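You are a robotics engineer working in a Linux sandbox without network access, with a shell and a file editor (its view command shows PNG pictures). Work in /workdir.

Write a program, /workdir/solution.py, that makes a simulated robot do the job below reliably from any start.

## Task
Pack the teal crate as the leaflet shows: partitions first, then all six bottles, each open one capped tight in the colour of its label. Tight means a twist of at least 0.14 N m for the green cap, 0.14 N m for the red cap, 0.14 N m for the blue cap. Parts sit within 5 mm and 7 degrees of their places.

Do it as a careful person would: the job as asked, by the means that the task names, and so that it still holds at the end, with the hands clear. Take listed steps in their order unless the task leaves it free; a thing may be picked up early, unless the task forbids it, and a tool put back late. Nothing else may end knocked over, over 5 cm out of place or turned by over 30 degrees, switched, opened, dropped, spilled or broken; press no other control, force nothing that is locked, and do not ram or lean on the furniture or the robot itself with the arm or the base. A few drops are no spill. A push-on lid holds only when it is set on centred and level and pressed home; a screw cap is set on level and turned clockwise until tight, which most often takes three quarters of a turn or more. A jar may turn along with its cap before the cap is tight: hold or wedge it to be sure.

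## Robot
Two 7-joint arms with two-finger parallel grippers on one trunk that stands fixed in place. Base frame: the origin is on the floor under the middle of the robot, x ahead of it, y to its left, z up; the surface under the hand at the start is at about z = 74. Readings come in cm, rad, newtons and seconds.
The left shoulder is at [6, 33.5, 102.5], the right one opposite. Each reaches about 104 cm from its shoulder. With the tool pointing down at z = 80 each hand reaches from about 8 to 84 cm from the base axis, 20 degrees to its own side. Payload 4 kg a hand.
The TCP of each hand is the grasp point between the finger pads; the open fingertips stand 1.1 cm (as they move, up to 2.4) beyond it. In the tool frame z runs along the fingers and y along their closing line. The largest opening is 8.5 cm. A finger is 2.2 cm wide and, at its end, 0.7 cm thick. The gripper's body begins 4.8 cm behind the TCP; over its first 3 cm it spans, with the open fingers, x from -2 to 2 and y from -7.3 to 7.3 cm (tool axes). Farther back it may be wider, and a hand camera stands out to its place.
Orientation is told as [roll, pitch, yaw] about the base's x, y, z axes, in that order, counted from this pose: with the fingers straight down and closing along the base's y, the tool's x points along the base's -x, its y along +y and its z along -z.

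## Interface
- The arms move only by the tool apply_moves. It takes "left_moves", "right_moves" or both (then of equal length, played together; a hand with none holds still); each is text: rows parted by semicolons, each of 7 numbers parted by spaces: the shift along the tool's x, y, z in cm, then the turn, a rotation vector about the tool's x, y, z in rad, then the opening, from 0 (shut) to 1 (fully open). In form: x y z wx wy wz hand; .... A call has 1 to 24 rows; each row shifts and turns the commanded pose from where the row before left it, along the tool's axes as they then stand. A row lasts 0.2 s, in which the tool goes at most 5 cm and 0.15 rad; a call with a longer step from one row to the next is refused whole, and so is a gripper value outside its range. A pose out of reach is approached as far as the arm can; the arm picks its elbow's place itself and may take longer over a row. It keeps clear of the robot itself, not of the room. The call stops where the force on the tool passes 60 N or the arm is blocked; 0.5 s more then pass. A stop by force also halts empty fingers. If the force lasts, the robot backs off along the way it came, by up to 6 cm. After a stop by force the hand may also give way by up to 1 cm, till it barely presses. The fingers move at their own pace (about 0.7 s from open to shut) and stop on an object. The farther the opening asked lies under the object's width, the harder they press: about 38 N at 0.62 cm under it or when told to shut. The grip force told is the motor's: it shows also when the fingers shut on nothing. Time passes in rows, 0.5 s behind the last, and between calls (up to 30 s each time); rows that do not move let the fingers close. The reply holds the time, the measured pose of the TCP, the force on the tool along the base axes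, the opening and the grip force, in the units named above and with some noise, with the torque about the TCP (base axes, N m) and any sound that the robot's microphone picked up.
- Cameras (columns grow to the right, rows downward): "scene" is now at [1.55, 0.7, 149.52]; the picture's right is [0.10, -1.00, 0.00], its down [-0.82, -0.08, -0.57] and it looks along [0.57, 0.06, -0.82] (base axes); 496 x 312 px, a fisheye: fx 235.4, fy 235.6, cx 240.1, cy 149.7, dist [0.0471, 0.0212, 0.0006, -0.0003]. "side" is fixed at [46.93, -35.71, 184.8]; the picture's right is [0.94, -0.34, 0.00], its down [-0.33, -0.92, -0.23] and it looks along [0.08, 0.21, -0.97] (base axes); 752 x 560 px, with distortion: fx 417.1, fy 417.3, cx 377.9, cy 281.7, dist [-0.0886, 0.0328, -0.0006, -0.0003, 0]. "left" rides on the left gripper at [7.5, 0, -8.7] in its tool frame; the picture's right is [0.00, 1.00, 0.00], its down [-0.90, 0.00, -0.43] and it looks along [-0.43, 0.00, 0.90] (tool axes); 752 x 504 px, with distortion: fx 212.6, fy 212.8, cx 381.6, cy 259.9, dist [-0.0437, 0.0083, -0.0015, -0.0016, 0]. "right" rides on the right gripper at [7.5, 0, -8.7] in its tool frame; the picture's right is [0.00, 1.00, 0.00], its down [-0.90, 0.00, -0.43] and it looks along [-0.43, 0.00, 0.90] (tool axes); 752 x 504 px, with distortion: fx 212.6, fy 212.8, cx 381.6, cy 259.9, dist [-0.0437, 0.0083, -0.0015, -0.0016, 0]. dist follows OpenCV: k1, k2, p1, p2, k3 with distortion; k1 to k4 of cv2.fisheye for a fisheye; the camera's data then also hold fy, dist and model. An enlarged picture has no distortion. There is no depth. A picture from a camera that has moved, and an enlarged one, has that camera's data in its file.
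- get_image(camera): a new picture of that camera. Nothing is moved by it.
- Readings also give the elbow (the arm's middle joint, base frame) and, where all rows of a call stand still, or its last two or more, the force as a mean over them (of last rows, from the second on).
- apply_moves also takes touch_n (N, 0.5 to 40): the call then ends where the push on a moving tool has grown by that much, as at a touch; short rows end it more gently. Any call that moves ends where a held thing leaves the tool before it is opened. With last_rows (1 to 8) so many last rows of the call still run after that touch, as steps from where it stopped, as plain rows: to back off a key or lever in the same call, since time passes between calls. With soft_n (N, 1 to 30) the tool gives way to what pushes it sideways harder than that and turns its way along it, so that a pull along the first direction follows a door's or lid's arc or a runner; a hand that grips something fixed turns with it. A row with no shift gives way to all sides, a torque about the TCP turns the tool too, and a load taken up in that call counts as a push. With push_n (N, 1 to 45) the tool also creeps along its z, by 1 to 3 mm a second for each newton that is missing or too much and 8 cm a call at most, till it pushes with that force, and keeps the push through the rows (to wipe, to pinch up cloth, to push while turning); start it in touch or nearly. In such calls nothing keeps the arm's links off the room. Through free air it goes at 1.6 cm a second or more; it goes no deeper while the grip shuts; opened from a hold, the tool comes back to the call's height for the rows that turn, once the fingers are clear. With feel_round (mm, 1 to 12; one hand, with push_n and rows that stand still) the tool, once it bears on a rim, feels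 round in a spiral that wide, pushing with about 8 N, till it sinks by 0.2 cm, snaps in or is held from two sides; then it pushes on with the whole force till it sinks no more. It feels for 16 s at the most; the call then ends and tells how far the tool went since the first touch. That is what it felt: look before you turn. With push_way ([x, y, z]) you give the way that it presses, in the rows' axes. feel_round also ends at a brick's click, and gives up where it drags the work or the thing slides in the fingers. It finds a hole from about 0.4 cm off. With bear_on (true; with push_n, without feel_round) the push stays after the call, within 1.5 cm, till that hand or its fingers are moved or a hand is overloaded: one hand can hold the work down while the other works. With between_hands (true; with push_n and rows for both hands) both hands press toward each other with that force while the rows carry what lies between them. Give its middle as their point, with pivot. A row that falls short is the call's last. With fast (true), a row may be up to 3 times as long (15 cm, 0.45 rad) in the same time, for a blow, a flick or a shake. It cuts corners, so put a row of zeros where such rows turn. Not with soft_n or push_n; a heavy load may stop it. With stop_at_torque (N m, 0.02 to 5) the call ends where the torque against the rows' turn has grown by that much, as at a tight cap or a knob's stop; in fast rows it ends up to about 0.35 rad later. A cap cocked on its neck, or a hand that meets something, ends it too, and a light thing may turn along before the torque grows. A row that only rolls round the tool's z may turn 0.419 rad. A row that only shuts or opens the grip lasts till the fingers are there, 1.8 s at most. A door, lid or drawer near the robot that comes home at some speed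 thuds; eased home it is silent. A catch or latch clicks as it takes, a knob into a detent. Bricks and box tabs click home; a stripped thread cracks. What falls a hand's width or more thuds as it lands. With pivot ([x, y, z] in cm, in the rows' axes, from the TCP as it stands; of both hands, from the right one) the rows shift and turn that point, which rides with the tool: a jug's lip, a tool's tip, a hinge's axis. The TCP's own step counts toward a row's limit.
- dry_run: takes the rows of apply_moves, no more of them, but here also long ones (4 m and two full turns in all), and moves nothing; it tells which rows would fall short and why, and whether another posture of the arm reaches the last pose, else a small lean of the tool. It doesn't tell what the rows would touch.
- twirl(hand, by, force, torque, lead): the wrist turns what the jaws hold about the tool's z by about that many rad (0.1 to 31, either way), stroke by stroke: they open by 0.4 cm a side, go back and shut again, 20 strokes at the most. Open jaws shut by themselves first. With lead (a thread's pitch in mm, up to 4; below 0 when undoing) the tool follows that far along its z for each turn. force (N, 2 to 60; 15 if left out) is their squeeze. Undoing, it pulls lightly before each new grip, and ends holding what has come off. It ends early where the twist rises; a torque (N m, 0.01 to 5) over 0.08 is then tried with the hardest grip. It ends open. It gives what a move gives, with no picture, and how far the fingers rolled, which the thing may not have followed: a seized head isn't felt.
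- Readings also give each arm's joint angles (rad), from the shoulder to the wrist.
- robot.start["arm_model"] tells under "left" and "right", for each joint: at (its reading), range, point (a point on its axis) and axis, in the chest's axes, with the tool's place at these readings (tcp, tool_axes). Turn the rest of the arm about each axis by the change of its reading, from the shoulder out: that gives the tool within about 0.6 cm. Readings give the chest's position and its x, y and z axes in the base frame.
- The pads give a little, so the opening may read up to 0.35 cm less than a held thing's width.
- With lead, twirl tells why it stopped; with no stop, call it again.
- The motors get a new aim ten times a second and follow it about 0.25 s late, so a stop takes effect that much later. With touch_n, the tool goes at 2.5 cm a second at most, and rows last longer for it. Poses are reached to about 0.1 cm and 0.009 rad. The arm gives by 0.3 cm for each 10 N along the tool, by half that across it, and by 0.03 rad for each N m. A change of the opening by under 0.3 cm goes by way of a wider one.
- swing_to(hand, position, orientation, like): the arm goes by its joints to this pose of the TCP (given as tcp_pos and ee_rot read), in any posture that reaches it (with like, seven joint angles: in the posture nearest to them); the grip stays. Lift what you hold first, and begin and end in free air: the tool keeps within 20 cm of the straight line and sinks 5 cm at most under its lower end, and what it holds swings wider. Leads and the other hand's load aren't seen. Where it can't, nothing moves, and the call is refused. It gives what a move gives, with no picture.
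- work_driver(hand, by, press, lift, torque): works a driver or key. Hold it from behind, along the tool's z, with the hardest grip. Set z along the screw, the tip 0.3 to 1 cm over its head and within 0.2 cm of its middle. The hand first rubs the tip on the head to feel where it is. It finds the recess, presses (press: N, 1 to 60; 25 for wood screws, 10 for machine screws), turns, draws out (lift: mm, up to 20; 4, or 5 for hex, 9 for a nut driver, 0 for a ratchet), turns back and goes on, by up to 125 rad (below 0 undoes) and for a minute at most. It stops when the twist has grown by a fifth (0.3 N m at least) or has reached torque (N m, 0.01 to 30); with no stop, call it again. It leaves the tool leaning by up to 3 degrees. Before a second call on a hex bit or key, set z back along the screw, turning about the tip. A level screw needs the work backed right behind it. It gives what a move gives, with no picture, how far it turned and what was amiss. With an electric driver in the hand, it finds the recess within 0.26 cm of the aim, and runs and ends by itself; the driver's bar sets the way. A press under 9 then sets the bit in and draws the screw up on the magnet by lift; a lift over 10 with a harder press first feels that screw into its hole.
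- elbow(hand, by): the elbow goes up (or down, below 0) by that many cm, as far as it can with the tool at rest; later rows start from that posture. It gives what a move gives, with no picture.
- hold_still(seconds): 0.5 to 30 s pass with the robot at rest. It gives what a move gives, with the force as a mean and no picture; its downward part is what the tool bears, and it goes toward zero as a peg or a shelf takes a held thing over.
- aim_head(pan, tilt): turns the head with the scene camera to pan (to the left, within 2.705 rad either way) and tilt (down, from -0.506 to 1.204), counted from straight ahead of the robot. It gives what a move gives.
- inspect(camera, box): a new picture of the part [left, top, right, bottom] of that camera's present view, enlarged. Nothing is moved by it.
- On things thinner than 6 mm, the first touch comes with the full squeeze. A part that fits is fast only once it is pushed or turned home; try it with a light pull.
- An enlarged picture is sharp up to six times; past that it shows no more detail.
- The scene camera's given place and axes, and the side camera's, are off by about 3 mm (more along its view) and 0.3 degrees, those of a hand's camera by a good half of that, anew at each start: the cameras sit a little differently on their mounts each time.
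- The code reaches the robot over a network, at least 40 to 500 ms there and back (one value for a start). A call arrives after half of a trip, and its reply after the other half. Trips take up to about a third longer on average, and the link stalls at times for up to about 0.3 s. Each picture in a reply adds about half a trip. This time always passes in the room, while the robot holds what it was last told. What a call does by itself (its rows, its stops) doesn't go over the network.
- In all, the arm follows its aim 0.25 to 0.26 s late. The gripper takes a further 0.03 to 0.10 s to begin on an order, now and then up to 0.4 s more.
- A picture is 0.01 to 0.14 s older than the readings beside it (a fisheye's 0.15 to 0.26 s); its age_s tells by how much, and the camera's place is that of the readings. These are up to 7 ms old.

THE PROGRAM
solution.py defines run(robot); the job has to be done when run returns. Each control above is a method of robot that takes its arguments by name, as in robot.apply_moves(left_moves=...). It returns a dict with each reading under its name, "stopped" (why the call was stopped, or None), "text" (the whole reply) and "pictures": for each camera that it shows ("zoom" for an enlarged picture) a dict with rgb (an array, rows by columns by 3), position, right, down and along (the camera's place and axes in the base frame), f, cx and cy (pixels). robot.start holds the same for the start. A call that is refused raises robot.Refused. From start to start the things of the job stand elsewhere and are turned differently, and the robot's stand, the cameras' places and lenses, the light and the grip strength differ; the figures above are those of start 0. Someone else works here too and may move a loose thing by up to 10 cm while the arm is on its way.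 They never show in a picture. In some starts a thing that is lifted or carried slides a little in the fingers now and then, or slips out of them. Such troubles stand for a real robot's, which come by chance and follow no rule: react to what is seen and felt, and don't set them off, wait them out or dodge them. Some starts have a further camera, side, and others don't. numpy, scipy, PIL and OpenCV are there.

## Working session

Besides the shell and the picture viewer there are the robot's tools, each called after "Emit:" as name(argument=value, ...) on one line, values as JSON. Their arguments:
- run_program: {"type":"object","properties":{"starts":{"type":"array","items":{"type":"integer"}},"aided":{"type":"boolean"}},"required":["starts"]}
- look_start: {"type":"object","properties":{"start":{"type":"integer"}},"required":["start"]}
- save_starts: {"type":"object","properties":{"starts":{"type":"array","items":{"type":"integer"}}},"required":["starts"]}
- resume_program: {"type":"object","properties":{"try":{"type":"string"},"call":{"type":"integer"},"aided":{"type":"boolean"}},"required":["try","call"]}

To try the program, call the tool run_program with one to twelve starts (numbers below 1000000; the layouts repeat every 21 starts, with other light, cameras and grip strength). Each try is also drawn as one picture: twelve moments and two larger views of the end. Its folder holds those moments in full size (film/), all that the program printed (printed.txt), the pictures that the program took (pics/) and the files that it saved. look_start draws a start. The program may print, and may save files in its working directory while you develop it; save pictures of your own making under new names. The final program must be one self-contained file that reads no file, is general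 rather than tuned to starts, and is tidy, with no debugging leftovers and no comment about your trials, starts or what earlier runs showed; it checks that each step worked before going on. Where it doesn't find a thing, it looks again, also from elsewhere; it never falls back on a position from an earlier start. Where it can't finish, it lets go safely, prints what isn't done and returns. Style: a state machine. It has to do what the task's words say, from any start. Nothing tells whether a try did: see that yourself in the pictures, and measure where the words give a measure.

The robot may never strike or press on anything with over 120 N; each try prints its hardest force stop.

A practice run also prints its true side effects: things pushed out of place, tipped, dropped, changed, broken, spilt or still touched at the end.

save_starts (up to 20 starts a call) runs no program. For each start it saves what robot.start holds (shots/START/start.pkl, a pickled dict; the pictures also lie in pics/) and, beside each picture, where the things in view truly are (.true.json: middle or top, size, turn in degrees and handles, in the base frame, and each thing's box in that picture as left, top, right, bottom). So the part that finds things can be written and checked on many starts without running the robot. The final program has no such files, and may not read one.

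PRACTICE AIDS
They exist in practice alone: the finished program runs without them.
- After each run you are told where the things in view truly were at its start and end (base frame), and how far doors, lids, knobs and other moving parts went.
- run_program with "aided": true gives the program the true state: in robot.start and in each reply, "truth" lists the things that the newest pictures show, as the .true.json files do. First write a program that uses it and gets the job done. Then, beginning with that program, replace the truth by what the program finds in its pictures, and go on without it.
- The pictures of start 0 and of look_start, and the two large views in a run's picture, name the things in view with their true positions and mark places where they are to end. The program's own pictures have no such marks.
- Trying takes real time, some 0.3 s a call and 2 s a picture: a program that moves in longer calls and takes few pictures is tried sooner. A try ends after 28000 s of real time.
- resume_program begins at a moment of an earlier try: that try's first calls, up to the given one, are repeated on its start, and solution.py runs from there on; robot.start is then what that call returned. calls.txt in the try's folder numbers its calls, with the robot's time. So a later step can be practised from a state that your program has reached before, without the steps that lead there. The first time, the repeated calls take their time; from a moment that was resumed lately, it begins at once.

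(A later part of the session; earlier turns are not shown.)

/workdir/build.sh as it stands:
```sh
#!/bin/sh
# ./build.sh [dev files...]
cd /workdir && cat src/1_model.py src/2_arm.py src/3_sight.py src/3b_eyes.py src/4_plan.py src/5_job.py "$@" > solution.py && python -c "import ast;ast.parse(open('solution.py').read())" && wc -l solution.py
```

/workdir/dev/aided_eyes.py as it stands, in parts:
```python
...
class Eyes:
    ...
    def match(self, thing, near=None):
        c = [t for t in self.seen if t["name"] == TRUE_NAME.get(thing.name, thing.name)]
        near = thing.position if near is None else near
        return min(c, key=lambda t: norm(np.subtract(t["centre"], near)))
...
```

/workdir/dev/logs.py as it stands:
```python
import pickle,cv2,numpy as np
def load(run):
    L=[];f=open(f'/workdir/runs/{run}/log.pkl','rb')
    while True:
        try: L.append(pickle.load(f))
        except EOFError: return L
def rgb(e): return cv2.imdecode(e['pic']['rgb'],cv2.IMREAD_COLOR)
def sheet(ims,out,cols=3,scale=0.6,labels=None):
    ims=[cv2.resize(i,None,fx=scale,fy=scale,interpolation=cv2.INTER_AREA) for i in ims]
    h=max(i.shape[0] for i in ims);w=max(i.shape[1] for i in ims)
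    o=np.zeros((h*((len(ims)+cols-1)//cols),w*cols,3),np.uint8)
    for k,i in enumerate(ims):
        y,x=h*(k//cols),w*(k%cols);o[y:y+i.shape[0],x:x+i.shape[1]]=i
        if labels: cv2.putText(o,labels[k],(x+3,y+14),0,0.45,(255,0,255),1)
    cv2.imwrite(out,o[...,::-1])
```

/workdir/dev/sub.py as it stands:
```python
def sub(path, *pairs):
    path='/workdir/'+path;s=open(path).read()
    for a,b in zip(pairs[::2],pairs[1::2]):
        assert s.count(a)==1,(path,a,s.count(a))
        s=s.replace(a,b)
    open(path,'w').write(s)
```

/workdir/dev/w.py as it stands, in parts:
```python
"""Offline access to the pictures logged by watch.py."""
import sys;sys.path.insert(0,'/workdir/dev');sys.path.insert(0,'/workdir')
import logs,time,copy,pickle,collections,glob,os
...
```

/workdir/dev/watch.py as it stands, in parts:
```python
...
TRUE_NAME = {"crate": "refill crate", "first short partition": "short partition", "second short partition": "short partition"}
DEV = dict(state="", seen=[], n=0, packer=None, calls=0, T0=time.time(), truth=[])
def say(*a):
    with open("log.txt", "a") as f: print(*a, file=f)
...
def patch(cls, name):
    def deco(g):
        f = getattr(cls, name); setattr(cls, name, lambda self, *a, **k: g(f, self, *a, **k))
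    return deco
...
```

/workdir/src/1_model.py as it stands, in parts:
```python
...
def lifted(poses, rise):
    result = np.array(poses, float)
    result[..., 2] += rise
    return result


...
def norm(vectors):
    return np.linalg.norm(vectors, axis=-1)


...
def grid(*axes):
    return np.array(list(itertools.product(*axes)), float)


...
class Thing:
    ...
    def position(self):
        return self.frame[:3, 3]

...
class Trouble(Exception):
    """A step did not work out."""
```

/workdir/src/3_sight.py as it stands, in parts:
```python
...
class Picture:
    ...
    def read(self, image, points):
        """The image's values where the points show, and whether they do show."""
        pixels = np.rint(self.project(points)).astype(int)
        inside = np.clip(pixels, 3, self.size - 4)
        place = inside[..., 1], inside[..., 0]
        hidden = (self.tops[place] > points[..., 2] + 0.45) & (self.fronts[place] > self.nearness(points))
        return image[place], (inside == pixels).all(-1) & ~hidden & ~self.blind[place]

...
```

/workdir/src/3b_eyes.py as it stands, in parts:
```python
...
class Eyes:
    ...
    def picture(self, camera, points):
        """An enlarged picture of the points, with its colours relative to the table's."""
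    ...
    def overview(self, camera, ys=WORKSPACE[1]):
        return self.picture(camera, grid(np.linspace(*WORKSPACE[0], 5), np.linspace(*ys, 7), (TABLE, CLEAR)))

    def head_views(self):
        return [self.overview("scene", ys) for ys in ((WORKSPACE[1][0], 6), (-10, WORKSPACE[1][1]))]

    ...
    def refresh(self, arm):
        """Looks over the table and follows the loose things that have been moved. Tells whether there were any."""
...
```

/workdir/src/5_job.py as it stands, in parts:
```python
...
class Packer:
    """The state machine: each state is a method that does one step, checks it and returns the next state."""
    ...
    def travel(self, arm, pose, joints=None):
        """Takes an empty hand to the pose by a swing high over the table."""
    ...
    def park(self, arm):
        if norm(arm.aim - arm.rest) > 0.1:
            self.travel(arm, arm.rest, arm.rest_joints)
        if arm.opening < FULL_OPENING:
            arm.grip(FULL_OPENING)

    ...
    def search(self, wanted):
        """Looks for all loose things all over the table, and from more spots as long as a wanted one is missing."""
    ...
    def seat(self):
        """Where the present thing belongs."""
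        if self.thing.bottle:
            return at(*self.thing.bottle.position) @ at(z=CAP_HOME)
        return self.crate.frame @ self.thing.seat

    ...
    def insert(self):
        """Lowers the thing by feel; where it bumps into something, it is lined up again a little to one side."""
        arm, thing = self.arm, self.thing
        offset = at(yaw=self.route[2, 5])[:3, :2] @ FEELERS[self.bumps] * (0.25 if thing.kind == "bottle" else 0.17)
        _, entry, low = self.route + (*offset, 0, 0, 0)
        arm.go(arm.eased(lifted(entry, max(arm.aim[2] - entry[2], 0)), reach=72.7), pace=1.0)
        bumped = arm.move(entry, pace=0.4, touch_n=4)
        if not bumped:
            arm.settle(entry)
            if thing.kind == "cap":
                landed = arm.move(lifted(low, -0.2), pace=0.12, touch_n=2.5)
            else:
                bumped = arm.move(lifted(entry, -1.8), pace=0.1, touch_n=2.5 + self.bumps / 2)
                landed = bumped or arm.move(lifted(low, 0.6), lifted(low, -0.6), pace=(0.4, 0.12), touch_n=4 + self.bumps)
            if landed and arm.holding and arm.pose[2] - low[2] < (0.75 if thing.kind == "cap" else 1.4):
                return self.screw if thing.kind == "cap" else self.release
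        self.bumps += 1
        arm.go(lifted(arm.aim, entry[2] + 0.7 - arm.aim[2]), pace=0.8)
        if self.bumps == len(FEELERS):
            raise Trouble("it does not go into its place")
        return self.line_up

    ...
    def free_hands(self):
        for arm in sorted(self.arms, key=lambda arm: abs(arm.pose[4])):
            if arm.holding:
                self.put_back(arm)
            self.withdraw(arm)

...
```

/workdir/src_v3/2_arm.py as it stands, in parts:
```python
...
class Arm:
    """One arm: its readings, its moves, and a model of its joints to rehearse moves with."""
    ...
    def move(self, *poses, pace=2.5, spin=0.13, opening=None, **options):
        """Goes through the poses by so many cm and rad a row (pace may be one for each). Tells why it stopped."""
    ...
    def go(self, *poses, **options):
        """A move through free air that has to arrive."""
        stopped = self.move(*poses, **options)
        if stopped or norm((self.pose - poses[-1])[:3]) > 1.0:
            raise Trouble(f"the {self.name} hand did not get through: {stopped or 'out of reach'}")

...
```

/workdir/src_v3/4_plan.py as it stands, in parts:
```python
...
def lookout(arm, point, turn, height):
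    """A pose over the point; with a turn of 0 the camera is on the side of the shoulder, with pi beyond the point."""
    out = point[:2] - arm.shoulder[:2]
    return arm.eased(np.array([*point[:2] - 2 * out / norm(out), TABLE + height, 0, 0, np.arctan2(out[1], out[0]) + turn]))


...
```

```bash
cd /workdir && grep -n "TROUBLE" runs/019_start7[23]/log.txt | grep -v "get tight" | cut -c1-150; n=$(grep -n "does not go into" runs/019_start72/log.txt | cut -d: -f1); sed -n "$((n-75)),$((n+3))p" runs/019_start72/log.txt | grep -v '^     \.\.' | grep -v "stop:" | sed 's/  */ /g' | cut -c1-170 | head -44
```

```text
runs/019_start72/log.txt:133:   TROUBLE the ketchup bottle is not where it was
runs/019_start72/log.txt:238:   TROUBLE it does not go into its place
runs/019_start72/log.txt:263:   TROUBLE the ketchup bottle is not where it was
runs/019_start72/log.txt:586:   TROUBLE the right hand did not get through: stopped in row 10 (right hand): the held thing left the tool; the commande
runs/019_start73/log.txt:133:   TROUBLE the ketchup bottle is not where it was
runs/019_start73/log.txt:156:   TROUBLE the ketchup bottle is not where it was
runs/019_start73/log.txt:179:   TROUBLE the ketchup bottle is not where it was
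runs/019_start73/log.txt:202:   TROUBLE the ketchup bottle is not where it was
runs/019_start73/log.txt:225:   TROUBLE the ketchup bottle is not where it was
runs/019_start73/log.txt:248:   TROUBLE the ketchup bottle is not where it was
 361.0 c183 carry [ketchup bottle] real 623
 inhand#70 vs plan [-0.68 0.09 0.01] 1.0 w 3.15 plan: err [-0.42 0.17 -0.07] TILT 2 seen: err [ 0.13 0.08 -0.06] TILT 2
 365.8 c187 line_up [ketchup bottle] real 639
 inhand#73 vs plan [-0.65 0.11 0.04] 0.8 w 3.15 plan: err [-0.38 0.21 0.03] TILT 2 seen: err [0.17 0.11 0.02] TILT 2
 see#74 crate: ok 0.65=0.80*0.81 n224 [ 55.99 -22.03 -1.45] err [-0.01 0.07 0. ] yaw 0.2
 365.8 c189 insert [ketchup bottle] real 644
 move done off [-0.03 -0.05 0.07 -0. 0. -0. ] F [-0.2 0.4 -1.1] T [-0.01 0.02 0.01] w 3.15
 move done off [ 0.05 0.05 0.01 -0. -0. 0.01] F [-0.1 0.3 -1.9] T [-0.03 0.07 -0.01] w 3.15
 move done off [ 0.17 0.02 0.11 -0. -0. 0.01] F [ 0.3 -0.9 -0.7] T [-0.03 0.01 0.04] w 3.15
 384.4 c198 line_up [ketchup bottle] real 667
 inhand#75 vs plan [-0.55 0.07 -0.01] 0.4 w 3.15 plan: err [-0.41 0.15 0.02] TILT 2 seen: err [0.09 0.09 0.05] TILT 2
 see#76 crate: ok 0.59=0.80*0.73 n192 [ 56.2 -22. -1.47] err [-0. 0. 0.] yaw 0.0
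 384.4 c200 insert [ketchup bottle] real 672
 move done off [ 0.18 0.07 0.17 -0. -0. 0. ] F [-0.6 0.2 -1.3] T [ 0.02 -0.01 0. ] w 3.15
 move done off [ 0.04 -0.01 -0.03 -0. -0. 0. ] F [-0.2 -0.1 -2. ] T [ 0.02 0.05 -0.01] w 3.15
 move done off [ 0.04 -0.04 0.15 -0. -0. 0. ] F [ 1. -0.1 -1.2] T [-0.04 0.03 -0.02] w 3.13
 403.0 c209 line_up [ketchup bottle] real 695
 inhand#77 vs plan [-0.53 0.02 -0.05] 0.4 w 3.13 plan: err [-0.38 0.14 -0.08] TILT 2 seen: err [ 0.09 0.11 -0.01] TILT 2
 see#78 crate: ok 0.72=0.80*0.89 n192 [ 56.47 -21.93 -1.49] err [ 0.07 -0.03 0. ] yaw -0.1
 403.0 c211 insert [ketchup bottle] real 700
 move done off [ 0.08 0.05 -0.12 0. -0. 0.01] F [ 0.5 -0.6 -1.9] T [-0.01 0.04 0. ] w 3.13
 move stopped off [-0.04 0.01 0.68 0. 0.01 -0. ] F [-0.6 0.3 -1.5] T [-0.01 0.01 0. ] w 3.13
 416.1 c221 line_up [ketchup bottle] real 715
 inhand#79 vs plan [-0.48 0.03 -0.06] 0.2 w 3.13 plan: err [-0.38 0.12 -0.04] TILT 2 seen: err [0.06 0.07 0.04] TILT 2
 see#80 crate: ok 0.55=0.79*0.69 n187 [ 56.45 -21.93 -1.49] err [ 0.05 -0.03 0. ] yaw -0.1
 416.1 c223 insert [ketchup bottle] real 720
 move done off [ 0.05 -0.13 0.13 0. -0. 0. ] F [ 0.2 0.2 -0.9] T [ 0.04 0. -0.02] w 3.13
 move done off [ 0.01 -0.07 0.02 0. -0. 0. ] F [-0.1 -0.5 -1.9] T [-0.04 0.02 0.02] w 3.13
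 move done off [-0. 0.04 0.21 0. -0. 0. ] F [-0.1 -0.2 2.2] T [ 0.01 0.04 -0.01] w 3.13
 434.6 c232 line_up [ketchup bottle] real 741
 inhand#81 vs plan [-0.52 0.01 -0.08] 0.4 w 3.13 plan: err [-0.44 0.05 -0.05] TILT 3 seen: err [0.03 0.02 0.05] TILT 3
 see#82 crate: ok 0.69=0.80*0.86 n191 [ 56.49 -21.92 -1.49] err [-0.01 -0.02 0. ] yaw -0.5
 434.6 c234 insert [ketchup bottle] real 747
 move done off [-0.15 0.03 0.03 0. 0. -0. ] F [-0.7 -1. -2.4] T [0.01 0.04 0.02] w 3.13
 move done off [ 0.07 0.01 -0.07 0. -0. -0. ] F [ 0.3 1.1 -1.7] T [0. 0.02 0. ] w 3.13
 move done off [ 0.11 0.05 0.23 0. -0.01 -0. ] F [0.8 0. 0.8] T [ 0.04 -0.01 0.01] w 3.13
 453.1 c243 line_up [ketchup bottle] real 770
 inhand#83 vs plan [-0.49 0.01 -0.09] 0.3 w 3.13 plan: err [-0.36 0.14 0.02] TILT 2 seen: err [0.09 0.11 0.13] TILT 2
 see#84 crate: ok 0.57=0.80*0.72 n191 [ 56.77 -21.9 -1.52] err [-0.03 0. 0. ] yaw 0.1
 453.1 c245 insert [ketchup bottle] real 774
 move done off [ 0.12 -0.06 -0.09 0. -0. -0. ] F [-0.1 0.2 -2.7] T [0.01 0.02 0.01] w 3.13
 move done off [ 0.11 0.06 0.05 0. -0. -0. ] F [ 0.2 0.2 -2. ] T [ 0.09 0.04 -0.03] w 3.13
 move done off [-0.03 0.05 0.22 0. -0. -0. ] F [-0.1 0.8 0.7] T [-0.01 0.02 0. ] w 3.13
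 474.5 c257 line_up [ketchup bottle] real 798
```

```bash
cd /workdir && cat > dev/inh.py <<'E'
import sys,re,glob,collections,numpy as np
np.set_printoptions(precision=2,suppress=True,linewidth=170)
G=collections.defaultdict(list)
for f in sorted(sum([glob.glob(f'/workdir/runs/{a}/log.txt') for a in sys.argv[1:]],[])):
    for l in open(f):
        m=re.match(r' *\d+\.\d c\d+ (\w+) \[(.*?)\]',l)
        if m: st,name=m[1],m[2]
        elif 'inhand' in l and '(old)' not in l:
            v=[np.array(x.split(),float) for x in re.findall(r'\[(.*?)\]',l)]
            kind='plate' if 'part' in name else 'cap' if 'cap' in name else 'capped' if name[:3] in('ket','fis','chi') else 'open'
            G[kind,st].append([np.hypot(*v[1][:2]),abs(v[1][2]),np.hypot(*v[2][:2]),abs(v[2][2]),np.linalg.norm(v[0])])
for k in sorted(G):
    a=np.array(G[k]);print(k,len(a),'plan xy z | seen xy z | diff: med',np.median(a,0),'90%',np.percentile(a,90,0),'max',a.max(0))
E
python dev/inh.py '019_*'; for r in 63:176 64:353 67:56 72:586; do s=${r%:*}; n=${r#*:}; echo == $s; sed -n "$((n-9)),$((n+22))p" runs/019_start$s/log.txt | grep -v '^     \.\.' | grep -v "see#.*ok" | sed 's/  */ /g' | cut -c1-170; done
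```

```text
('cap', 'carry') 51 plan xy z | seen xy z | diff: med [0.08 0.04 0.06 0.13 0.15] 90% [0.13 0.09 0.1  0.17 0.21] max [0.22 0.15 0.13 0.2  0.26]
('cap', 'lift') 26 plan xy z | seen xy z | diff: med [0.06 0.03 0.06 0.12 0.15] 90% [0.14 0.06 0.09 0.14 0.21] max [0.22 0.09 0.12 0.15 0.26]
('cap', 'line_up') 25 plan xy z | seen xy z | diff: med [0.06 0.05 0.06 0.11 0.17] 90% [0.13 0.13 0.14 0.18 0.24] max [0.24 0.37 0.18 0.22 0.48]
('capped', 'carry') 66 plan xy z | seen xy z | diff: med [0.06 0.04 0.08 0.07 0.18] 90% [0.14 0.1  0.15 0.16 0.28] max [0.48 0.14 0.19 0.2  0.69]
('capped', 'lift') 26 plan xy z | seen xy z | diff: med [0.05 0.04 0.07 0.07 0.15] 90% [0.11 0.08 0.15 0.11 0.27] max [0.49 0.12 0.27 0.52 0.78]
('capped', 'line_up') 32 plan xy z | seen xy z | diff: med [0.09 0.03 0.09 0.08 0.18] 90% [0.4  0.09 0.16 0.13 0.52] max [0.44 0.11 0.22 0.22 0.66]
('open', 'carry') 70 plan xy z | seen xy z | diff: med [0.08 0.04 0.17 0.23 0.28] 90% [0.15 0.12 0.26 0.35 0.41] max [0.22 0.48 0.3  0.42 0.78]
('open', 'lift') 24 plan xy z | seen xy z | diff: med [0.05 0.03 0.17 0.23 0.28] 90% [0.12 0.07 0.2  0.29 0.4 ] max [0.19 0.14 0.24 0.35 0.43]
('open', 'line_up') 32 plan xy z | seen xy z | diff: med [0.08 0.04 0.16 0.26 0.32] 90% [0.14 0.14 0.26 0.54 0.73] max [0.19 0.56 0.32 0.87 1.  ]
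('plate', 'line_up') 35 plan xy z | seen xy z | diff: med [0.07 0.05 0.1  0.08 0.15] 90% [0.14 0.22 0.16 0.19 0.39] max [0.44 2.14 0.19 0.23 2.13]
== 63
 move done off [-0.02 -0. -0.01 0. -0. -0. ] F [ 0.1 -0.7 1. ] T [-0.01 -0.02 0.01] w 6.02
 397.9 c191 lift [fish sauce bottle] real 639
 inhand#75 vs plan [-0.09 -0.04 -0.08] 0.5 w 3.12 plan: err [ 0. 0.03 -0.03] seen: err [0.04 0.02 0.05]
 401.6 c194 carry [fish sauce bottle] real 647
 inhand#76 vs plan [-0.09 -0.04 -0.08] 0.5 w 3.12 plan: err [-0.01 0.04 0.07] seen: err [0.03 0.02 0.15]
 405.8 c198 carry [fish sauce bottle] real 660
 TROUBLE it slipped out of the fingers
 405.8 c198 recover [fish sauce bottle] real 660
 412.2 c206 choose_part [fish sauce bottle] real 692
 412.2 c206 approach [fish sauce bottle] real 692
 425.1 c210 grasp [fish sauce bottle] real 709
 move done off [ 0.01 -0.02 0.04 0. -0. -0. ] F [-0.1 -0.5 0.5] T [ 0.02 -0.04 -0.01] w 5.98
== 64
 761.6 c386 lift [green cap] real 1261
 inhand#152 vs plan [ 0.04 -0.03 -0.01] 0.3 w 3.12 plan: err [ 0.04 -0.03 0.08] seen: err [0.01 0.02 0.09]
 765.6 c389 carry [green cap] real 1268
 inhand#153 vs plan [ 0.04 -0.03 -0.02] 0.3 w 3.12 plan: err [-0.06 -0.05 0.1 ] seen: err [-0.09 0. 0.11]
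 stop: 393 stopped in row 12 (right hand): the held thing left the tool; the commanded pose is now the measured one
 sound: ['heard: thud']
 move stopped off [ 2.91 -7.98 0.14 0. 0. -0. ] F [-1.4 1.8 0. ] T [-0.1 -0.08 0. ] w 0.0
 TROUBLE the right hand did not get through: stopped in row 12 (right hand): the held thing left the tool; the commanded pose is now the measured one
 771.4 c393 recover [green cap] real 1282
 777.3 c401 choose_part [green cap] real 1311
 777.3 c401 approach [green cap] real 1311
 799.3 c405 grasp [green cap] real 1337
 move done off [ 0.01 0.03 -0.06 0. -0. 0. ] F [ 0.6 -0.1 0.1] T [-0.03 0.02 -0.03] w 5.38
 813.2 c412 lift [green cap] real 1349
 inhand#164 vs plan [ 0.14 -0.03 -0.14] 0.0 w 3.08 plan: err [-0.08 -0. -0.04] seen: err [-0.01 -0.12 0.09]
 817.1 c415 carry [green cap] real 1357
== 67
 144.0 c49 grasp [long partition] real 235
 move done off [-0. 0.03 0.02 -0. 0. -0. ] F [ 0.6 0. -0.2] T [-0.01 0. 0.01] w 2.56
 159.6 c58 lift [long partition] real 249
 163.2 c60 carry [long partition] real 253
 TROUBLE it slipped out of the fingers
 163.2 c60 recover [long partition] real 253
 169.6 c68 look_in_crate [long partition] real 285
 see#30 long partition: NO 0.00=0.02*0.03 n96 [59.8 -2.48 -1.54] err [-15.5 -33.28 -0.1 ] yaw -8.4 TILT 5
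== 72
 move done off [ 0.14 -0.05 -0. -0. -0. -0. ] F [ 0.3 0.4 -0.7] T [0.01 0.01 0. ] w 5.42
 1173.9 c706 lift [blue cap] real 2022
 inhand#245 vs plan [ 0.11 -0.03 -0.08] 0.2 w 3.12 plan: err [ 0.13 -0. 0.06] seen: err [0.03 0.05 0.13]
 1177.7 c709 carry [blue cap] real 2029
 inhand#246 vs plan [ 0.11 -0.03 -0.08] 0.2 w 3.12 plan: err [0.06 0.05 0.04] seen: err [-0.04 0.11 0.12]
 stop: 713 stopped in row 10 (right hand): the held thing left the tool; the commanded pose is now the measured one
 move stopped off [-0.01 0.51 -0.1 -0. -0. -0. ] F [0.4 0.4 0.3] T [0. 0.04 0. ] w 0.01
 TROUBLE the right hand did not get through: stopped in row 10 (right hand): the held thing left the tool; the commanded pose is now the measured one
 1182.0 c713 recover [blue cap] real 2040
 1188.2 c721 choose_part [blue cap] real 2060
 1188.2 c721 approach [blue cap] real 2060
 1199.2 c725 grasp [blue cap] real 2075
 move done off [ 0.09 -0.03 0.14 -0. -0. -0. ] F [0.1 0.5 0.3] T [-0.01 0.02 -0.01] w 5.4
 1212.7 c734 lift [blue cap] real 2088
 inhand#257 vs plan [ 0.09 -0.03 -0.18] 0.3 w 3.12 plan: err [ 0.03 -0.03 -0.06] seen: err [-0.05 0.02 0.12]
 1216.5 c737 carry [blue cap] real 2094
 inhand#258 vs plan [ 0.1 -0.03 -0.19] 0.2 w 3.12 plan: err [ 0.05 0.04 -0.04] seen: err [-0.04 0.09 0.15]
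```

```bash
cd /workdir && python - <<'E'
import sys;sys.path.insert(0,'dev')
from sub import sub
sub('src/5_job.py','''                landed = arm.move(lifted(low, -0.2), pace=0.12, touch_n=2.5)
            else:
                bumped = arm.move(lifted(entry, -1.8), pace=0.1, touch_n=2.5 + self.bumps / 2)
                landed = bumped or arm.move(lifted(low, 0.6), lifted(low, -0.6), pace=(0.4, 0.12), touch_n=4 + self.bumps)
            if landed and arm.holding and''','''                arm.move(lifted(low, -0.2), pace=0.12, touch_n=2.5)
            elif not arm.move(lifted(entry, -1.8), pace=0.1, touch_n=2.5 + self.bumps / 2):
                arm.move(lifted(low, 0.6), lifted(low, -0.6), pace=(0.4, 0.12), touch_n=4 + self.bumps)
            if arm.holding and''','''        bumped = arm.move(entry, pace=0.4, touch_n=4)
        if not bumped:
''','''        if not arm.move(entry, pace=0.4, touch_n=4):
''')
E
cat > dev/drop.py <<'E'

# ---- dev only: opens the fingers on the way, to practise what follows a drop
DROP = dict(rows=None, done=set(), rng=None, want=lambda thing: True)
_call = Arm.call
def _drop_call(self, control, **a):
    key = f"{self.name}_moves"
    if control == "apply_moves" and self.load and DROP["rows"] is not None and key in a:
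        rows = [r.split() for r in a[key].split(";")]
        k = 0 if DEV["state"] == "insert" else DROP["rows"]
        if k < len(rows):
            rows = rows[:k + 3] + [["0"] * 7] * 2
            for r in rows[k:]: r[6] = f"{(self.load.width + 1.2) / 8.5:.3f}"
            say("   DROP", self.load.name, "from", self.load.position, DEV["state"])
            DROP["rows"] = None; DROP["done"].add(self.load.name)
            _call(self, control, **{key: ";".join(" ".join(r) for r in rows[:24])}); _call(self, "hold_still", seconds=1.0)
            self.aim = self.pose; self.opening = self.width
            raise Trouble("dropped on purpose")
        DROP["rows"] -= len(rows)
    return _call(self, control, **a)
Arm.call = _drop_call
@patch(Packer, "lift")
def _(f, self):
    rng = DROP["rng"] = DROP["rng"] or np.random.default_rng(int(1000 * self.crate.position[0]))
    DROP["rows"] = None
    if self.thing.name not in DROP["done"] and DROP["want"](self.thing):
        far = norm((self.seat()[:3, 3] - self.thing.position)[:2]) / 2
        DROP["rows"] = int(rng.uniform(4, 14 + far) if self.thing.kind == "plate" else rng.uniform(far, 16 + far))
    return f(self)
E
cat > dev/drop_data.py <<'E'

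# ---- dev only: after each drop, takes pictures and goes on with the next part
def _choose(self):
    DROP["rows"] = None
    for self.thing in self.parts:
        t = self.thing
        if t.name in DROP["done"] or t.kind == "bottle" and not t.capped or t.failures > 1: continue
        if t.bottle: t.bottle = Thing("ghost", "bottle", "green", "cream", frame=self.crate.frame @ t.bottle.seat)
        if t.kind == "plate" and not t.base: return self.find_partitions
        return self.approach
    return None
Packer.choose_part = _choose
Packer.line_up = lambda self: (DEV.update(state="insert"), self.arm.go(lifted(self.arm.aim, -0.1)), self.recover)[-1]
def _recover(self):
    t = self.thing; DEV["state"] = "fallen_far"; DROP["rows"] = None
    say(f"{self.arm.readings['time_s']:7.1f} c{DEV['calls']} recover [{t.name}]")
    self.free_hands()
    if t.name not in DROP["done"]: return self.choose_part
    last = t.position.copy(); t.frame = t.base = None
    for arm in self.arms: self.park(arm)
    self.eyes.head_views(); [self.eyes.overview(a.name) for a in self.arms]
    c = [u for u in DEV["seen"] if u["name"] == TRUE_NAME.get(t.name, t.name)]
    u = min(c, key=lambda u: norm(np.subtract(u["centre"], last)[:2])); say("   LIES", u, "fresh", any(u is v for v in DEV["truth"]))
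    p = np.array(u["centre"])
    if p[2] > 70 and 38 < p[0] < 88:
        arm = self.arm = min(self.arms, key=lambda arm: norm(p - arm.shoulder)); DEV["state"] = "fallen_near"
        for turn in (0.9, 3.0, 5.2)[::-arm.side]:
            try: self.travel(arm, lookout(arm, p, turn, 25))
            except Trouble as e: say("   no view", e); continue
            self.eyes.picture(arm.name, p + grid(*[(-r, r) for r in [4 if t.kind == "cap" else 9] * 3]))
    self.eyes.refresh(self.arm)
    return self.choose_part
Packer.recover = _recover
E
./build.sh dev/watch.py dev/drop.py dev/drop_data.py
```

```text
1887 solution.py
```

Emit:
run_program(starts=[84,85,86,87,88,89,90,91], aided=true)

```text
start 84: the program ran to its end; ended at 762 s after 403 calls; force stops 0; side effects: none; picture: runs/020_start84/film.png
truly, at the start (base frame, cm): refill crate middle [55.8, -3.1, 77.4], turned 141.0 degrees; long partition middle [75.5, 20.3, 77.6], turned -70.0 degrees; short partition middle [67.7, 19.6, 77.6], turned -70.0 degrees; short partition middle [72.6, 17.1, 77.6], turned -70.0 degrees; ketchup bottle middle [60.2, 41.1, 81.2], turned 128.0 degrees; fish sauce bottle middle [54.9, -24.5, 81.2], turned 137.0 degrees; chilli sauce bottle middle [51.1, 17.9, 81.2], turned -31.0 degrees; vinegar bottle middle [84.9, -32.2, 81.0], turned -37.0 degrees; soy sauce bottle middle [73.0, 2.9, 81.0], turned -70.0 degrees; cooking oil bottle middle [68.8, -50.3, 81.0], turned 22.0 degrees; green cap middle [62.3, -44.9, 74.8], turned -9.0 degrees; red cap middle [49.7, -37.0, 74.8], turned 55.0 degrees; blue cap middle [71.3, -4.7, 74.8], turned -30.0 degrees; partition holder middle [72.0, 19.0, 75.0], turned -70.0 degrees
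truly, at the end (base frame, cm): refill crate middle [55.8, -3.3, 77.4], turned 140.0 degrees; long partition middle [59.9, 5.7, 74.1], turned -45.0 degrees; short partition middle [67.8, 19.7, 77.6], turned -70.0 degrees; short partition middle [73.0, 17.3, 77.6], turned -70.0 degrees; ketchup bottle middle [53.2, 2.3, 81.7], turned 126.0 degrees; fish sauce bottle middle [57.2, -7.1, 79.6], turned 158.0 degrees; chilli sauce bottle middle [61.6, -5.1, 81.7], turned -42.0 degrees; vinegar bottle middle [84.9, -32.2, 81.0], turned -37.0 degrees; soy sauce bottle middle [73.0, 2.9, 81.0], turned -70.0 degrees; cooking oil bottle middle [68.8, -50.3, 81.0], turned 22.0 degrees; green cap middle [50.8, -0.8, 75.3], turned -100.0 degrees; red cap middle [50.0, -12.3, 74.8], turned 61.0 degrees; blue cap middle [71.8, -5.4, 74.8], turned -26.0 degrees
Trouble with the long partition: dropped on purpose
Trouble with the first short partition: dropped on purpose
Trouble with the second short partition: dropped on purpose
Trouble with the ketchup bottle: dropped on purpose
Trouble with the fish sauce bottle: dropped on purpose
Trouble with the chilli sauce bottle: dropped on purpose
Trouble with the green cap: dropped on purpose
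Trouble with the red cap: dropped on purpose
Trouble with the blue cap: dropped on purpose
Not done: the long partition is not in its place; the first short partition is not in its place; the second short partition is not in its place; the ketchup bottle is not in its place; the fish sauce bottle is not in its place; the chilli sauce bottle is not in its place; the vinegar bottle is not in its place; the soy sauce bottle is not in its place; the cooking oil bottle is not in its place; the green cap is not in its place; the red cap is not in its place; the blue cap is not in its place

start 85: the program ran to its end; ended at 798 s after 399 calls; force stops 0; side effects: sealed fish sauce on the floor; picture: runs/020_start85/film.png
truly, at the start (base frame, cm): refill crate middle [55.7, 3.5, 77.4], turned -172.0 degrees; long partition middle [69.0, 28.9, 77.6], turned -78.0 degrees; short partition middle [61.2, 29.3, 77.6], turned -78.0 degrees; short partition middle [65.7, 26.2, 77.6], turned -78.0 degrees; ketchup bottle middle [47.7, 44.5, 81.2], turned -157.0 degrees; fish sauce bottle middle [47.9, 30.7, 81.2], turned 75.0 degrees; chilli sauce bottle middle [60.3, 48.7, 81.2], turned 154.0 degrees; vinegar bottle middle [56.8, -8.7, 81.0], turned -159.0 degrees; soy sauce bottle middle [54.6, -25.4, 81.0], turned 105.0 degrees; cooking oil bottle middle [49.3, -15.2, 81.0], turned 79.0 degrees; green cap middle [66.7, -8.0, 74.8], turned -23.0 degrees; red cap middle [74.4, -12.3, 74.8], turned -42.0 degrees; blue cap middle [73.0, -29.2, 74.8], turned 132.0 degrees; partition holder middle [65.3, 28.1, 75.0], turned -78.0 degrees
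truly, at the end (base frame, cm): refill crate middle [55.9, 0.0, 77.4], turned -164.0 degrees; long partition middle [66.9, 28.0, 77.9], turned -78.0 degrees; short partition middle [55.2, 22.0, 74.1], turned -80.0 degrees; short partition middle [65.1, 26.1, 77.6], turned -78.0 degrees; ketchup bottle middle [65.3, 14.0, 76.3], turned -114.0 degrees; fish sauce bottle middle [26.6, 92.9, 2.3], turned -97.0 degrees; chilli sauce bottle middle [47.6, 12.0, 81.2], turned 153.0 degrees; vinegar bottle middle [56.8, -8.7, 81.0], turned -159.0 degrees; soy sauce bottle middle [54.6, -25.4, 81.0], turned 105.0 degrees; cooking oil bottle middle [49.3, -15.2, 81.0], turned 79.0 degrees; green cap middle [60.4, 4.3, 75.3], turned 16.0 degrees; red cap middle [57.2, 1.0, 75.3], turned -16.0 degrees; blue cap middle [64.5, -7.9, 74.8], turned 140.0 degrees
Trouble with the long partition: dropped on purpose
Trouble with the first short partition: the fingers shut to 1.79 cm
Trouble with the first short partition: the left hand did not get through: out of reach
Trouble with the second short partition: dropped on purpose
Trouble with the ketchup bottle: dropped on purpose
Trouble with the fish sauce bottle: dropped on purpose
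Trouble with the chilli sauce bottle: dropped on purpose
Trouble with the green cap: dropped on purpose
Trouble with the red cap: dropped on purpose
Trouble with the blue cap: dropped on purpose
Not done: the long partition is not in its place; the first short partition is not in its place; the second short partition is not in its place; the ketchup bottle is not in its place; the fish sauce bottle is not in its place; the chilli sauce bottle is not in its place; the vinegar bottle is not in its place; the soy sauce bottle is not in its place; the cooking oil bottle is not in its place; the green cap is not in its place; the red cap is not in its place; the blue cap is not in its place

start 86: the program ran to its end; ended at 800 s after 388 calls; force stops 0; side effects: none; picture: runs/020_start86/film.png
truly, at the start (base frame, cm): refill crate middle [67.9, -2.0, 77.4], turned 170.0 degrees; long partition middle [72.6, 16.9, 77.6], turned -104.0 degrees; short partition middle [65.7, 20.7, 77.6], turned -104.0 degrees; short partition middle [68.4, 15.9, 77.6], turned -104.0 degrees; ketchup bottle middle [76.0, 37.9, 81.2], turned 27.0 degrees; fish sauce bottle middle [52.5, 20.3, 81.2], turned 46.0 degrees; chilli sauce bottle middle [54.3, 34.3, 81.2], turned -7.0 degrees; vinegar bottle middle [57.2, -53.6, 81.0], turned -36.0 degrees; soy sauce bottle middle [75.9, -22.5, 81.0], turned -3.0 degrees; cooking oil bottle middle [66.2, -41.0, 81.0], turned -145.0 degrees; green cap middle [46.3, -32.0, 74.8], turned -6.0 degrees; red cap middle [57.6, -39.6, 74.8], turned 29.0 degrees; blue cap middle [79.5, -38.3, 74.8], turned 67.0 degrees; partition holder middle [68.9, 17.8, 75.0], turned -104.0 degrees
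truly, at the end (base frame, cm): refill crate middle [67.9, -2.0, 77.4], turned 170.0 degrees; long partition middle [73.8, 9.6, 75.9], turned -155.0 degrees; short partition middle [62.5, 19.5, 75.5], turned -103.0 degrees; short partition middle [72.1, 12.8, 79.3], turned -101.0 degrees; ketchup bottle middle [57.0, 19.8, 81.2], turned 36.0 degrees; fish sauce bottle middle [52.5, 20.3, 81.2], turned 46.0 degrees; chilli sauce bottle middle [79.9, 20.5, 81.2], turned -8.0 degrees; vinegar bottle middle [57.2, -53.6, 81.0], turned -36.0 degrees; soy sauce bottle middle [75.9, -22.5, 81.0], turned -3.0 degrees; cooking oil bottle middle [66.2, -41.0, 81.0], turned -145.0 degrees; green cap middle [55.5, -16.5, 74.8], turned -1.0 degrees; red cap middle [67.6, -4.8, 75.3], turned 41.0 degrees; blue cap middle [74.4, -18.9, 74.8], turned 19.0 degrees
Trouble with the long partition: dropped on purpose
Trouble with the first short partition: dropped on purpose
Trouble with the second short partition: dropped on purpose
Trouble with the ketchup bottle: dropped on purpose
Trouble with the fish sauce bottle: the fingers met something on the way down
Trouble with the fish sauce bottle: the fingers met something on the way down
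Trouble with the chilli sauce bottle: dropped on purpose
Trouble with the green cap: dropped on purpose
Trouble with the red cap: dropped on purpose
Trouble with the blue cap: dropped on purpose
Not done: the long partition is not in its place; the first short partition is not in its place; the second short partition is not in its place; the ketchup bottle is not in its place; the fish sauce bottle is not in its place; the chilli sauce bottle is not in its place; the vinegar bottle is not in its place; the soy sauce bottle is not in its place; the cooking oil bottle is not in its place; the green cap is not in its place; the red cap is not in its place; the blue cap is not in its place

start 87: the program ran to its end; ended at 821 s after 370 calls; force stops 0; side effects: none; picture: runs/020_start87/film.png
truly, at the start (base frame, cm): refill crate middle [67.5, -11.5, 77.4], turned -168.0 degrees; long partition middle [73.4, 14.9, 77.6], turned -89.0 degrees; short partition middle [65.8, 16.7, 77.6], turned -89.0 degrees; short partition middle [69.7, 12.8, 77.6], turned -89.0 degrees; ketchup bottle middle [58.8, 10.6, 81.2], turned -128.0 degrees; fish sauce bottle middle [49.6, -3.8, 81.2], turned -66.0 degrees; chilli sauce bottle middle [52.2, 28.9, 81.2], turned 166.0 degrees; vinegar bottle middle [68.2, -24.5, 81.0], turned 8.0 degrees; soy sauce bottle middle [51.0, -14.3, 81.0], turned -23.0 degrees; cooking oil bottle middle [59.1, -32.2, 81.0], turned 57.0 degrees; green cap middle [54.1, -54.6, 74.8], turned -40.0 degrees; red cap middle [73.9, -31.8, 74.8], turned 58.0 degrees; blue cap middle [76.2, -56.9, 74.8], turned 51.0 degrees; partition holder middle [69.6, 14.8, 75.0], turned -89.0 degrees
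truly, at the end (base frame, cm): refill crate middle [67.6, -11.2, 77.4], turned -167.0 degrees; long partition middle [68.3, 2.2, 75.3], turned -26.0 degrees; short partition middle [66.0, 16.7, 77.6], turned -89.0 degrees; short partition middle [59.0, -2.7, 74.1], turned -137.0 degrees; ketchup bottle middle [72.3, -8.1, 80.4], turned -160.0 degrees; fish sauce bottle middle [60.6, -0.4, 81.5], turned -60.0 degrees; chilli sauce bottle middle [44.7, -7.4, 76.3], turned 112.0 degrees; vinegar bottle middle [68.2, -24.5, 81.0], turned 8.0 degrees; soy sauce bottle middle [51.0, -14.3, 81.0], turned -23.0 degrees; cooking oil bottle middle [59.1, -32.2, 81.0], turned 57.0 degrees; green cap middle [72.6, -26.8, 74.8], turned 58.0 degrees; red cap middle [68.0, -12.6, 75.3], turned -24.0 degrees; blue cap middle [76.2, -56.9, 74.8], turned 51.0 degrees
Trouble with the long partition: dropped on purpose
Trouble with the first short partition: dropped on purpose
Trouble with the second short partition: dropped on purpose
Trouble with the ketchup bottle: dropped on purpose
Trouble with the fish sauce bottle: dropped on purpose
Trouble with the chilli sauce bottle: dropped on purpose
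Trouble with the green cap: dropped on purpose
Trouble with the red cap: dropped on purpose
Trouble with the red cap: the right hand did not get through: out of reach
Trouble with the blue cap: no hand can bring it to its place
Trouble with the blue cap: matmul: Input operand 1 does not have enough dimensions (has 0, gufunc core with signature (n?,k),(k,m?)->(n?,m?) requires 1)
Not done: the long partition is not in its place; the first short partition is not in its place; the second short partition is not in its place; the ketchup bottle is not in its place; the fish sauce bottle is not in its place; the chilli sauce bottle is not in its place; the vinegar bottle is not in its place; the soy sauce bottle is not in its place; the cooking oil bottle is not in its place; the green cap is not in its place; the red cap is not in its place; the blue cap is not in its place

start 88: the program ran to its end; ended at 858 s after 395 calls; force stops 0; side effects: none; picture: runs/020_start88/film.png
truly, at the start (base frame, cm): refill crate middle [59.8, -2.6, 77.4], turned 92.0 degrees; long partition middle [75.5, 30.7, 77.6], turned -80.0 degrees; short partition middle [67.7, 31.4, 77.6], turned -80.0 degrees; short partition middle [72.1, 28.1, 77.6], turned -80.0 degrees; ketchup bottle middle [60.3, 31.6, 81.2], turned -96.0 degrees; fish sauce bottle middle [47.5, 7.9, 81.2], turned 87.0 degrees; chilli sauce bottle middle [51.9, 39.5, 81.2], turned 103.0 degrees; vinegar bottle middle [52.9, -45.7, 81.0], turned -81.0 degrees; soy sauce bottle middle [52.8, -37.9, 81.0], turned -100.0 degrees; cooking oil bottle middle [62.9, -34.3, 81.0], turned -129.0 degrees; green cap middle [71.9, -45.8, 74.8], turned -8.0 degrees; red cap middle [63.4, -42.6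, 74.8], turned 84.0 degrees; blue cap middle [51.6, -31.3, 74.8], turned 1.0 degrees; partition holder middle [71.8, 30.1, 75.0], turned -80.0 degrees
truly, at the end (base frame, cm): refill crate middle [60.1, -3.7, 77.4], turned 90.0 degrees; long partition middle [59.4, 0.6, 79.0], turned -74.0 degrees; short partition middle [66.9, 31.3, 77.6], turned -81.0 degrees; short partition middle [71.5, 27.9, 77.6], turned -81.0 degrees; ketchup bottle middle [62.0, 12.4, 81.2], turned -140.0 degrees; fish sauce bottle middle [63.0, -9.0, 81.2], turned 65.0 degrees; chilli sauce bottle middle [71.9, -6.0, 76.3], turned 17.0 degrees; vinegar bottle middle [52.9, -45.7, 81.0], turned -81.0 degrees; soy sauce bottle middle [52.8, -37.9, 81.0], turned -100.0 degrees; cooking oil bottle middle [62.9, -34.3, 81.0], turned -129.0 degrees; green cap middle [56.1, -20.3, 74.8], turned 5.0 degrees; red cap middle [67.5, -31.7, 74.8], turned -37.0 degrees; blue cap middle [52.1, -17.3, 74.8], turned 78.0 degrees
Trouble with the long partition: dropped on purpose
Trouble with the first short partition: dropped on purpose
Trouble with the second short partition: dropped on purpose
Trouble with the ketchup bottle: dropped on purpose
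Trouble with the fish sauce bottle: dropped on purpose
Trouble with the chilli sauce bottle: dropped on purpose
Trouble with the green cap: dropped on purpose
Trouble with the red cap: dropped on purpose
Trouble with the blue cap: dropped on purpose
Not done: the long partition is not in its place; the first short partition is not in its place; the second short partition is not in its place; the ketchup bottle is not in its place; the fish sauce bottle is not in its place; the chilli sauce bottle is not in its place; the vinegar bottle is not in its place; the soy sauce bottle is not in its place; the cooking oil bottle is not in its place; the green cap is not in its place; the red cap is not in its place; the blue cap is not in its place

start 89: the program ran to its end; ended at 809 s after 365 calls; force stops 0; side effects: none; picture: runs/020_start89/film.png
truly, at the start (base frame, cm): refill crate middle [60.6, 1.9, 77.4], turned 33.0 degrees; long partition middle [67.5, 25.1, 77.6], turned -67.0 degrees; short partition middle [59.7, 24.0, 77.6], turned -67.0 degrees; short partition middle [64.8, 21.8, 77.6], turned -67.0 degrees; ketchup bottle middle [50.1, 32.6, 81.2], turned -50.0 degrees; fish sauce bottle middle [42.9, 8.7, 81.2], turned 73.0 degrees; chilli sauce bottle middle [46.8, 45.2, 81.2], turned -27.0 degrees; vinegar bottle middle [56.4, -18.3, 81.0], turned -176.0 degrees; soy sauce bottle middle [64.0, -32.9, 81.0], turned 68.0 degrees; cooking oil bottle middle [73.4, -14.5, 81.0], turned -71.0 degrees; green cap middle [44.5, -12.4, 74.8], turned -147.0 degrees; red cap middle [68.7, -23.5, 74.8], turned -57.0 degrees; blue cap middle [45.5, 1.0, 74.8], turned 23.0 degrees; partition holder middle [64.0, 23.6, 75.0],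 turned -67.0 degrees
truly, at the end (base frame, cm): refill crate middle [61.2, 0.9, 77.4], turned 27.0 degrees; long partition middle [68.1, 25.4, 77.6], turned -67.0 degrees; short partition middle [60.1, 24.3, 77.6], turned -67.0 degrees; short partition middle [52.2, 20.5, 74.1], turned 148.0 degrees; ketchup bottle middle [63.4, 17.2, 78.3], turned -76.0 degrees; fish sauce bottle middle [62.9, 10.9, 76.3], turned 117.0 degrees; chilli sauce bottle middle [42.6, 17.2, 76.3], turned -124.0 degrees; vinegar bottle middle [56.4, -18.3, 81.0], turned -176.0 degrees; soy sauce bottle middle [64.0, -32.9, 81.0], turned 68.0 degrees; cooking oil bottle middle [73.4, -14.5, 81.0], turned -71.0 degrees; green cap middle [54.9, 12.1, 74.8], turned -66.0 degrees; red cap middle [65.9, -13.4, 74.8], turned -44.0 degrees; blue cap middle [40.3, 0.5, 74.8], turned 18.0 degrees
Trouble with the long partition: dropped on purpose
Trouble with the first short partition: dropped on purpose
Trouble with the second short partition: dropped on purpose
Trouble with the ketchup bottle: dropped on purpose
Trouble with the fish sauce bottle: dropped on purpose
Trouble with the chilli sauce bottle: dropped on purpose
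Trouble with the green cap: dropped on purpose
Trouble with the red cap: dropped on purpose
Trouble with the blue cap: the blue cap is not where it was
Trouble with the blue cap: matmul: Input operand 1 does not have enough dimensions (has 0, gufunc core with signature (n?,k),(k,m?)->(n?,m?) requires 1)
Not done: the long partition is not in its place; the first short partition is not in its place; the second short partition is not in its place; the ketchup bottle is not in its place; the fish sauce bottle is not in its place; the chilli sauce bottle is not in its place; the vinegar bottle is not in its place; the soy sauce bottle is not in its place; the cooking oil bottle is not in its place; the green cap is not in its place; the red cap is not in its place; the blue cap is not in its place

start 90: the program ran to its end; ended at 660 s after 358 calls; force stops 0; side effects: none; picture: runs/020_start90/film.png
truly, at the start (base frame, cm): refill crate middle [57.3, -8.5, 77.4], turned 18.0 degrees; long partition middle [72.9, 20.7, 77.6], turned -91.0 degrees; short partition middle [65.3, 22.9, 77.6], turned -91.0 degrees; short partition middle [69.1, 18.8, 77.6], turned -91.0 degrees; ketchup bottle middle [58.0, 15.5, 81.2], turned -94.0 degrees; fish sauce bottle middle [53.8, 6.0, 81.2], turned -81.0 degrees; chilli sauce bottle middle [60.6, 34.2, 81.2], turned -25.0 degrees; vinegar bottle middle [69.4, -49.7, 81.0], turned -75.0 degrees; soy sauce bottle middle [64.9, -23.4, 81.0], turned -10.0 degrees; cooking oil bottle middle [77.8, -27.6, 81.0], turned -179.0 degrees; green cap middle [52.3, -40.9, 74.8], turned -42.0 degrees; red cap middle [67.1, -38.9, 74.8], turned 170.0 degrees; blue cap middle [57.2, -22.4, 74.8], turned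 150.0 degrees; partition holder middle [69.1, 20.8, 75.0], turned -91.0 degrees
truly, at the end (base frame, cm): refill crate middle [60.9, -5.3, 77.4], turned 27.0 degrees; long partition middle [64.0, 6.2, 74.1], turned -163.0 degrees; short partition middle [65.2, 23.0, 77.6], turned -91.0 degrees; short partition middle [56.1, -8.1, 78.9], turned 65.0 degrees; ketchup bottle middle [73.0, -3.8, 76.3], turned -144.0 degrees; fish sauce bottle middle [64.6, -1.3, 80.1], turned -145.0 degrees; chilli sauce bottle middle [58.9, -7.6, 79.6], turned 4.0 degrees; vinegar bottle middle [69.4, -49.7, 81.0], turned -75.0 degrees; soy sauce bottle middle [64.9, -23.4, 81.0], turned -10.0 degrees; cooking oil bottle middle [77.8, -27.6, 81.0], turned -179.0 degrees; green cap middle [61.5, -4.1, 81.5], turned -41.0 degrees; red cap middle [67.1, -38.9, 74.8], turned 170.0 degrees; blue cap middle [52.3, -18.0, 74.8], turned 154.0 degrees
Trouble with the long partition: dropped on purpose
Trouble with the first short partition: dropped on purpose
Trouble with the second short partition: dropped on purpose
Trouble with the ketchup bottle: dropped on purpose
Trouble with the fish sauce bottle: dropped on purpose
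Trouble with the chilli sauce bottle: dropped on purpose
Trouble with the green cap: dropped on purpose
Trouble with the red cap: no hand can bring it to its place
Trouble with the red cap: matmul: Input operand 1 does not have enough dimensions (has 0, gufunc core with signature (n?,k),(k,m?)->(n?,m?) requires 1)
Trouble with the blue cap: dropped on purpose
Not done: the long partition is not in its place; the first short partition is not in its place; the second short partition is not in its place; the ketchup bottle is not in its place; the fish sauce bottle is not in its place; the chilli sauce bottle is not in its place; the vinegar bottle is not in its place; the soy sauce bottle is not in its place; the cooking oil bottle is not in its place; the green cap is not in its place; the red cap is not in its place; the blue cap is not in its place

start 91: the program ran to its end; ended at 765 s after 379 calls; force stops 0; side effects: none; picture: runs/020_start91/film.png
truly, at the start (base frame, cm): refill crate middle [55.3, 3.1, 77.4], turned -167.0 degrees; long partition middle [80.6, 29.7, 77.6], turned -87.0 degrees; short partition middle [72.9, 31.3, 77.6], turned -87.0 degrees; short partition middle [76.9, 27.5, 77.6], turned -87.0 degrees; ketchup bottle middle [60.0, 24.9, 81.2], turned -141.0 degrees; fish sauce bottle middle [64.9, -15.2, 81.2], turned -52.0 degrees; chilli sauce bottle middle [50.6, 34.8, 81.2], turned 65.0 degrees; vinegar bottle middle [64.3, -27.6, 81.0], turned 176.0 degrees; soy sauce bottle middle [78.2, -27.7, 81.0], turned 134.0 degrees; cooking oil bottle middle [75.0, -17.7, 81.0], turned 78.0 degrees; green cap middle [54.0, -15.7, 74.8], turned 15.0 degrees; red cap middle [47.7, -28.3, 74.8], turned 92.0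 degrees; blue cap middle [72.9, -43.7, 74.8], turned 169.0 degrees
truly, at the end (base frame, cm): refill crate middle [55.2, 3.5, 77.4], turned -167.0 degrees; long partition middle [80.2, 29.7, 77.6], turned -87.0 degrees; short partition middle [70.5, 25.7, 77.0], turned -84.0 degrees; short partition middle [58.1, 4.7, 80.1], turned -62.0 degrees; ketchup bottle middle [67.9, 12.1, 81.2], turned -139.0 degrees; fish sauce bottle middle [55.1, 5.2, 80.3], turned -22.0 degrees; chilli sauce bottle middle [50.5, 2.7, 81.7], turned 59.0 degrees; vinegar bottle middle [64.3, -27.6, 81.0], turned 176.0 degrees; soy sauce bottle middle [78.2, -27.7, 81.0], turned 134.0 degrees; cooking oil bottle middle [75.0, -17.7, 81.0], turned 78.0 degrees; green cap middle [59.7, -4.2, 74.8], turned 3.0 degrees; red cap middle [50.7, -20.1, 74.8], turned 95.0 degrees; blue cap middle [44.0, -15.8, 74.8], turned -179.0 degrees
Trouble with the long partition: dropped on purpose
Trouble with the first short partition: dropped on purpose
Trouble with the second short partition: dropped on purpose
Trouble with the ketchup bottle: dropped on purpose
Trouble with the fish sauce bottle: dropped on purpose
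Trouble with the chilli sauce bottle: dropped on purpose
Trouble with the green cap: dropped on purpose
Trouble with the red cap: the red cap is not where it was
Trouble with the red cap: matmul: Input operand 1 does not have enough dimensions (has 0, gufunc core with signature (n?,k),(k,m?)->(n?,m?) requires 1)
Trouble with the blue cap: dropped on purpose
Not done: the long partition is not in its place; the first short partition is not in its place; the second short partition is not in its place; the ketchup bottle is not in its place; the fish sauce bottle is not in its place; the chilli sauce bottle is not in its place; the vinegar bottle is not in its place; the soy sauce bottle is not in its place; the cooking oil bottle is not in its place; the green cap is not in its place; the red cap is not in its place; the blue cap is not in its place
```

```bash
cd /workdir && cat > dev/mk_fallen.py <<'E'
import sys,re;sys.path.insert(0,'/workdir/dev')
from w import *
out=[]
for d in sorted(glob.glob('/workdir/runs/020_*')):
    run=os.path.basename(d);L=logs.load(run);G=collections.OrderedDict()
    for e in L:
        if e['tag'].startswith('fallen'): G.setdefault(e['name'],[]).append(e)
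    txt=open(d+'/log.txt').read()
    for name,g in G.items():
        far=[e for e in g if e['tag']=='fallen_far'][:4];near=[e for e in g if e['tag']=='fallen_near'][:-2]
        m=re.search(r'DROP '+name+r' from \[(.*?)\].*?LIES (\{.*?\}) fresh',txt,re.S)
        if not m or not near: continue
        u=eval(m[2]);c=[t for t in near[-1]['seen'] if t['name']==u['name']];u=min(c,key=lambda t:norm(np.subtract(t['centre'],u['centre'])))
        out.append(dict(run=run,name=name,far=far,near=near,true=u,start=np.array(m[1].split(),float)))
pickle.dump(out,open('/workdir/tmp/fallen.pkl','wb'))
for kind in ('partition','bottle','cap'):
    S=[(k,c) for k,c in enumerate(out) if c['name'].endswith(kind)]
    logs.sheet([cv2.resize(logs.rgb(c['near'][0]),(300,200)) for k,c in S],f'/workdir/tmp/f_{kind}.png',6,1.0,[f"{k} {c['name'][:5]} h{c['start'][2]-74:.0f} z{c['true']['centre'][2]-74:.1f} t{c['true']['tilt']}" for k,c in S])
print(len(out),out[0]['true'])
E
python dev/mk_fallen.py
```

```text
65 {'name': 'long partition', 'centre': [59.9, 5.7, 74.1], 'size': [15.6, 0.3, 6.0], 'yaw': -45.0, 'tilt': 90, 'foot_top_z': [74.0, 74.3]}
```

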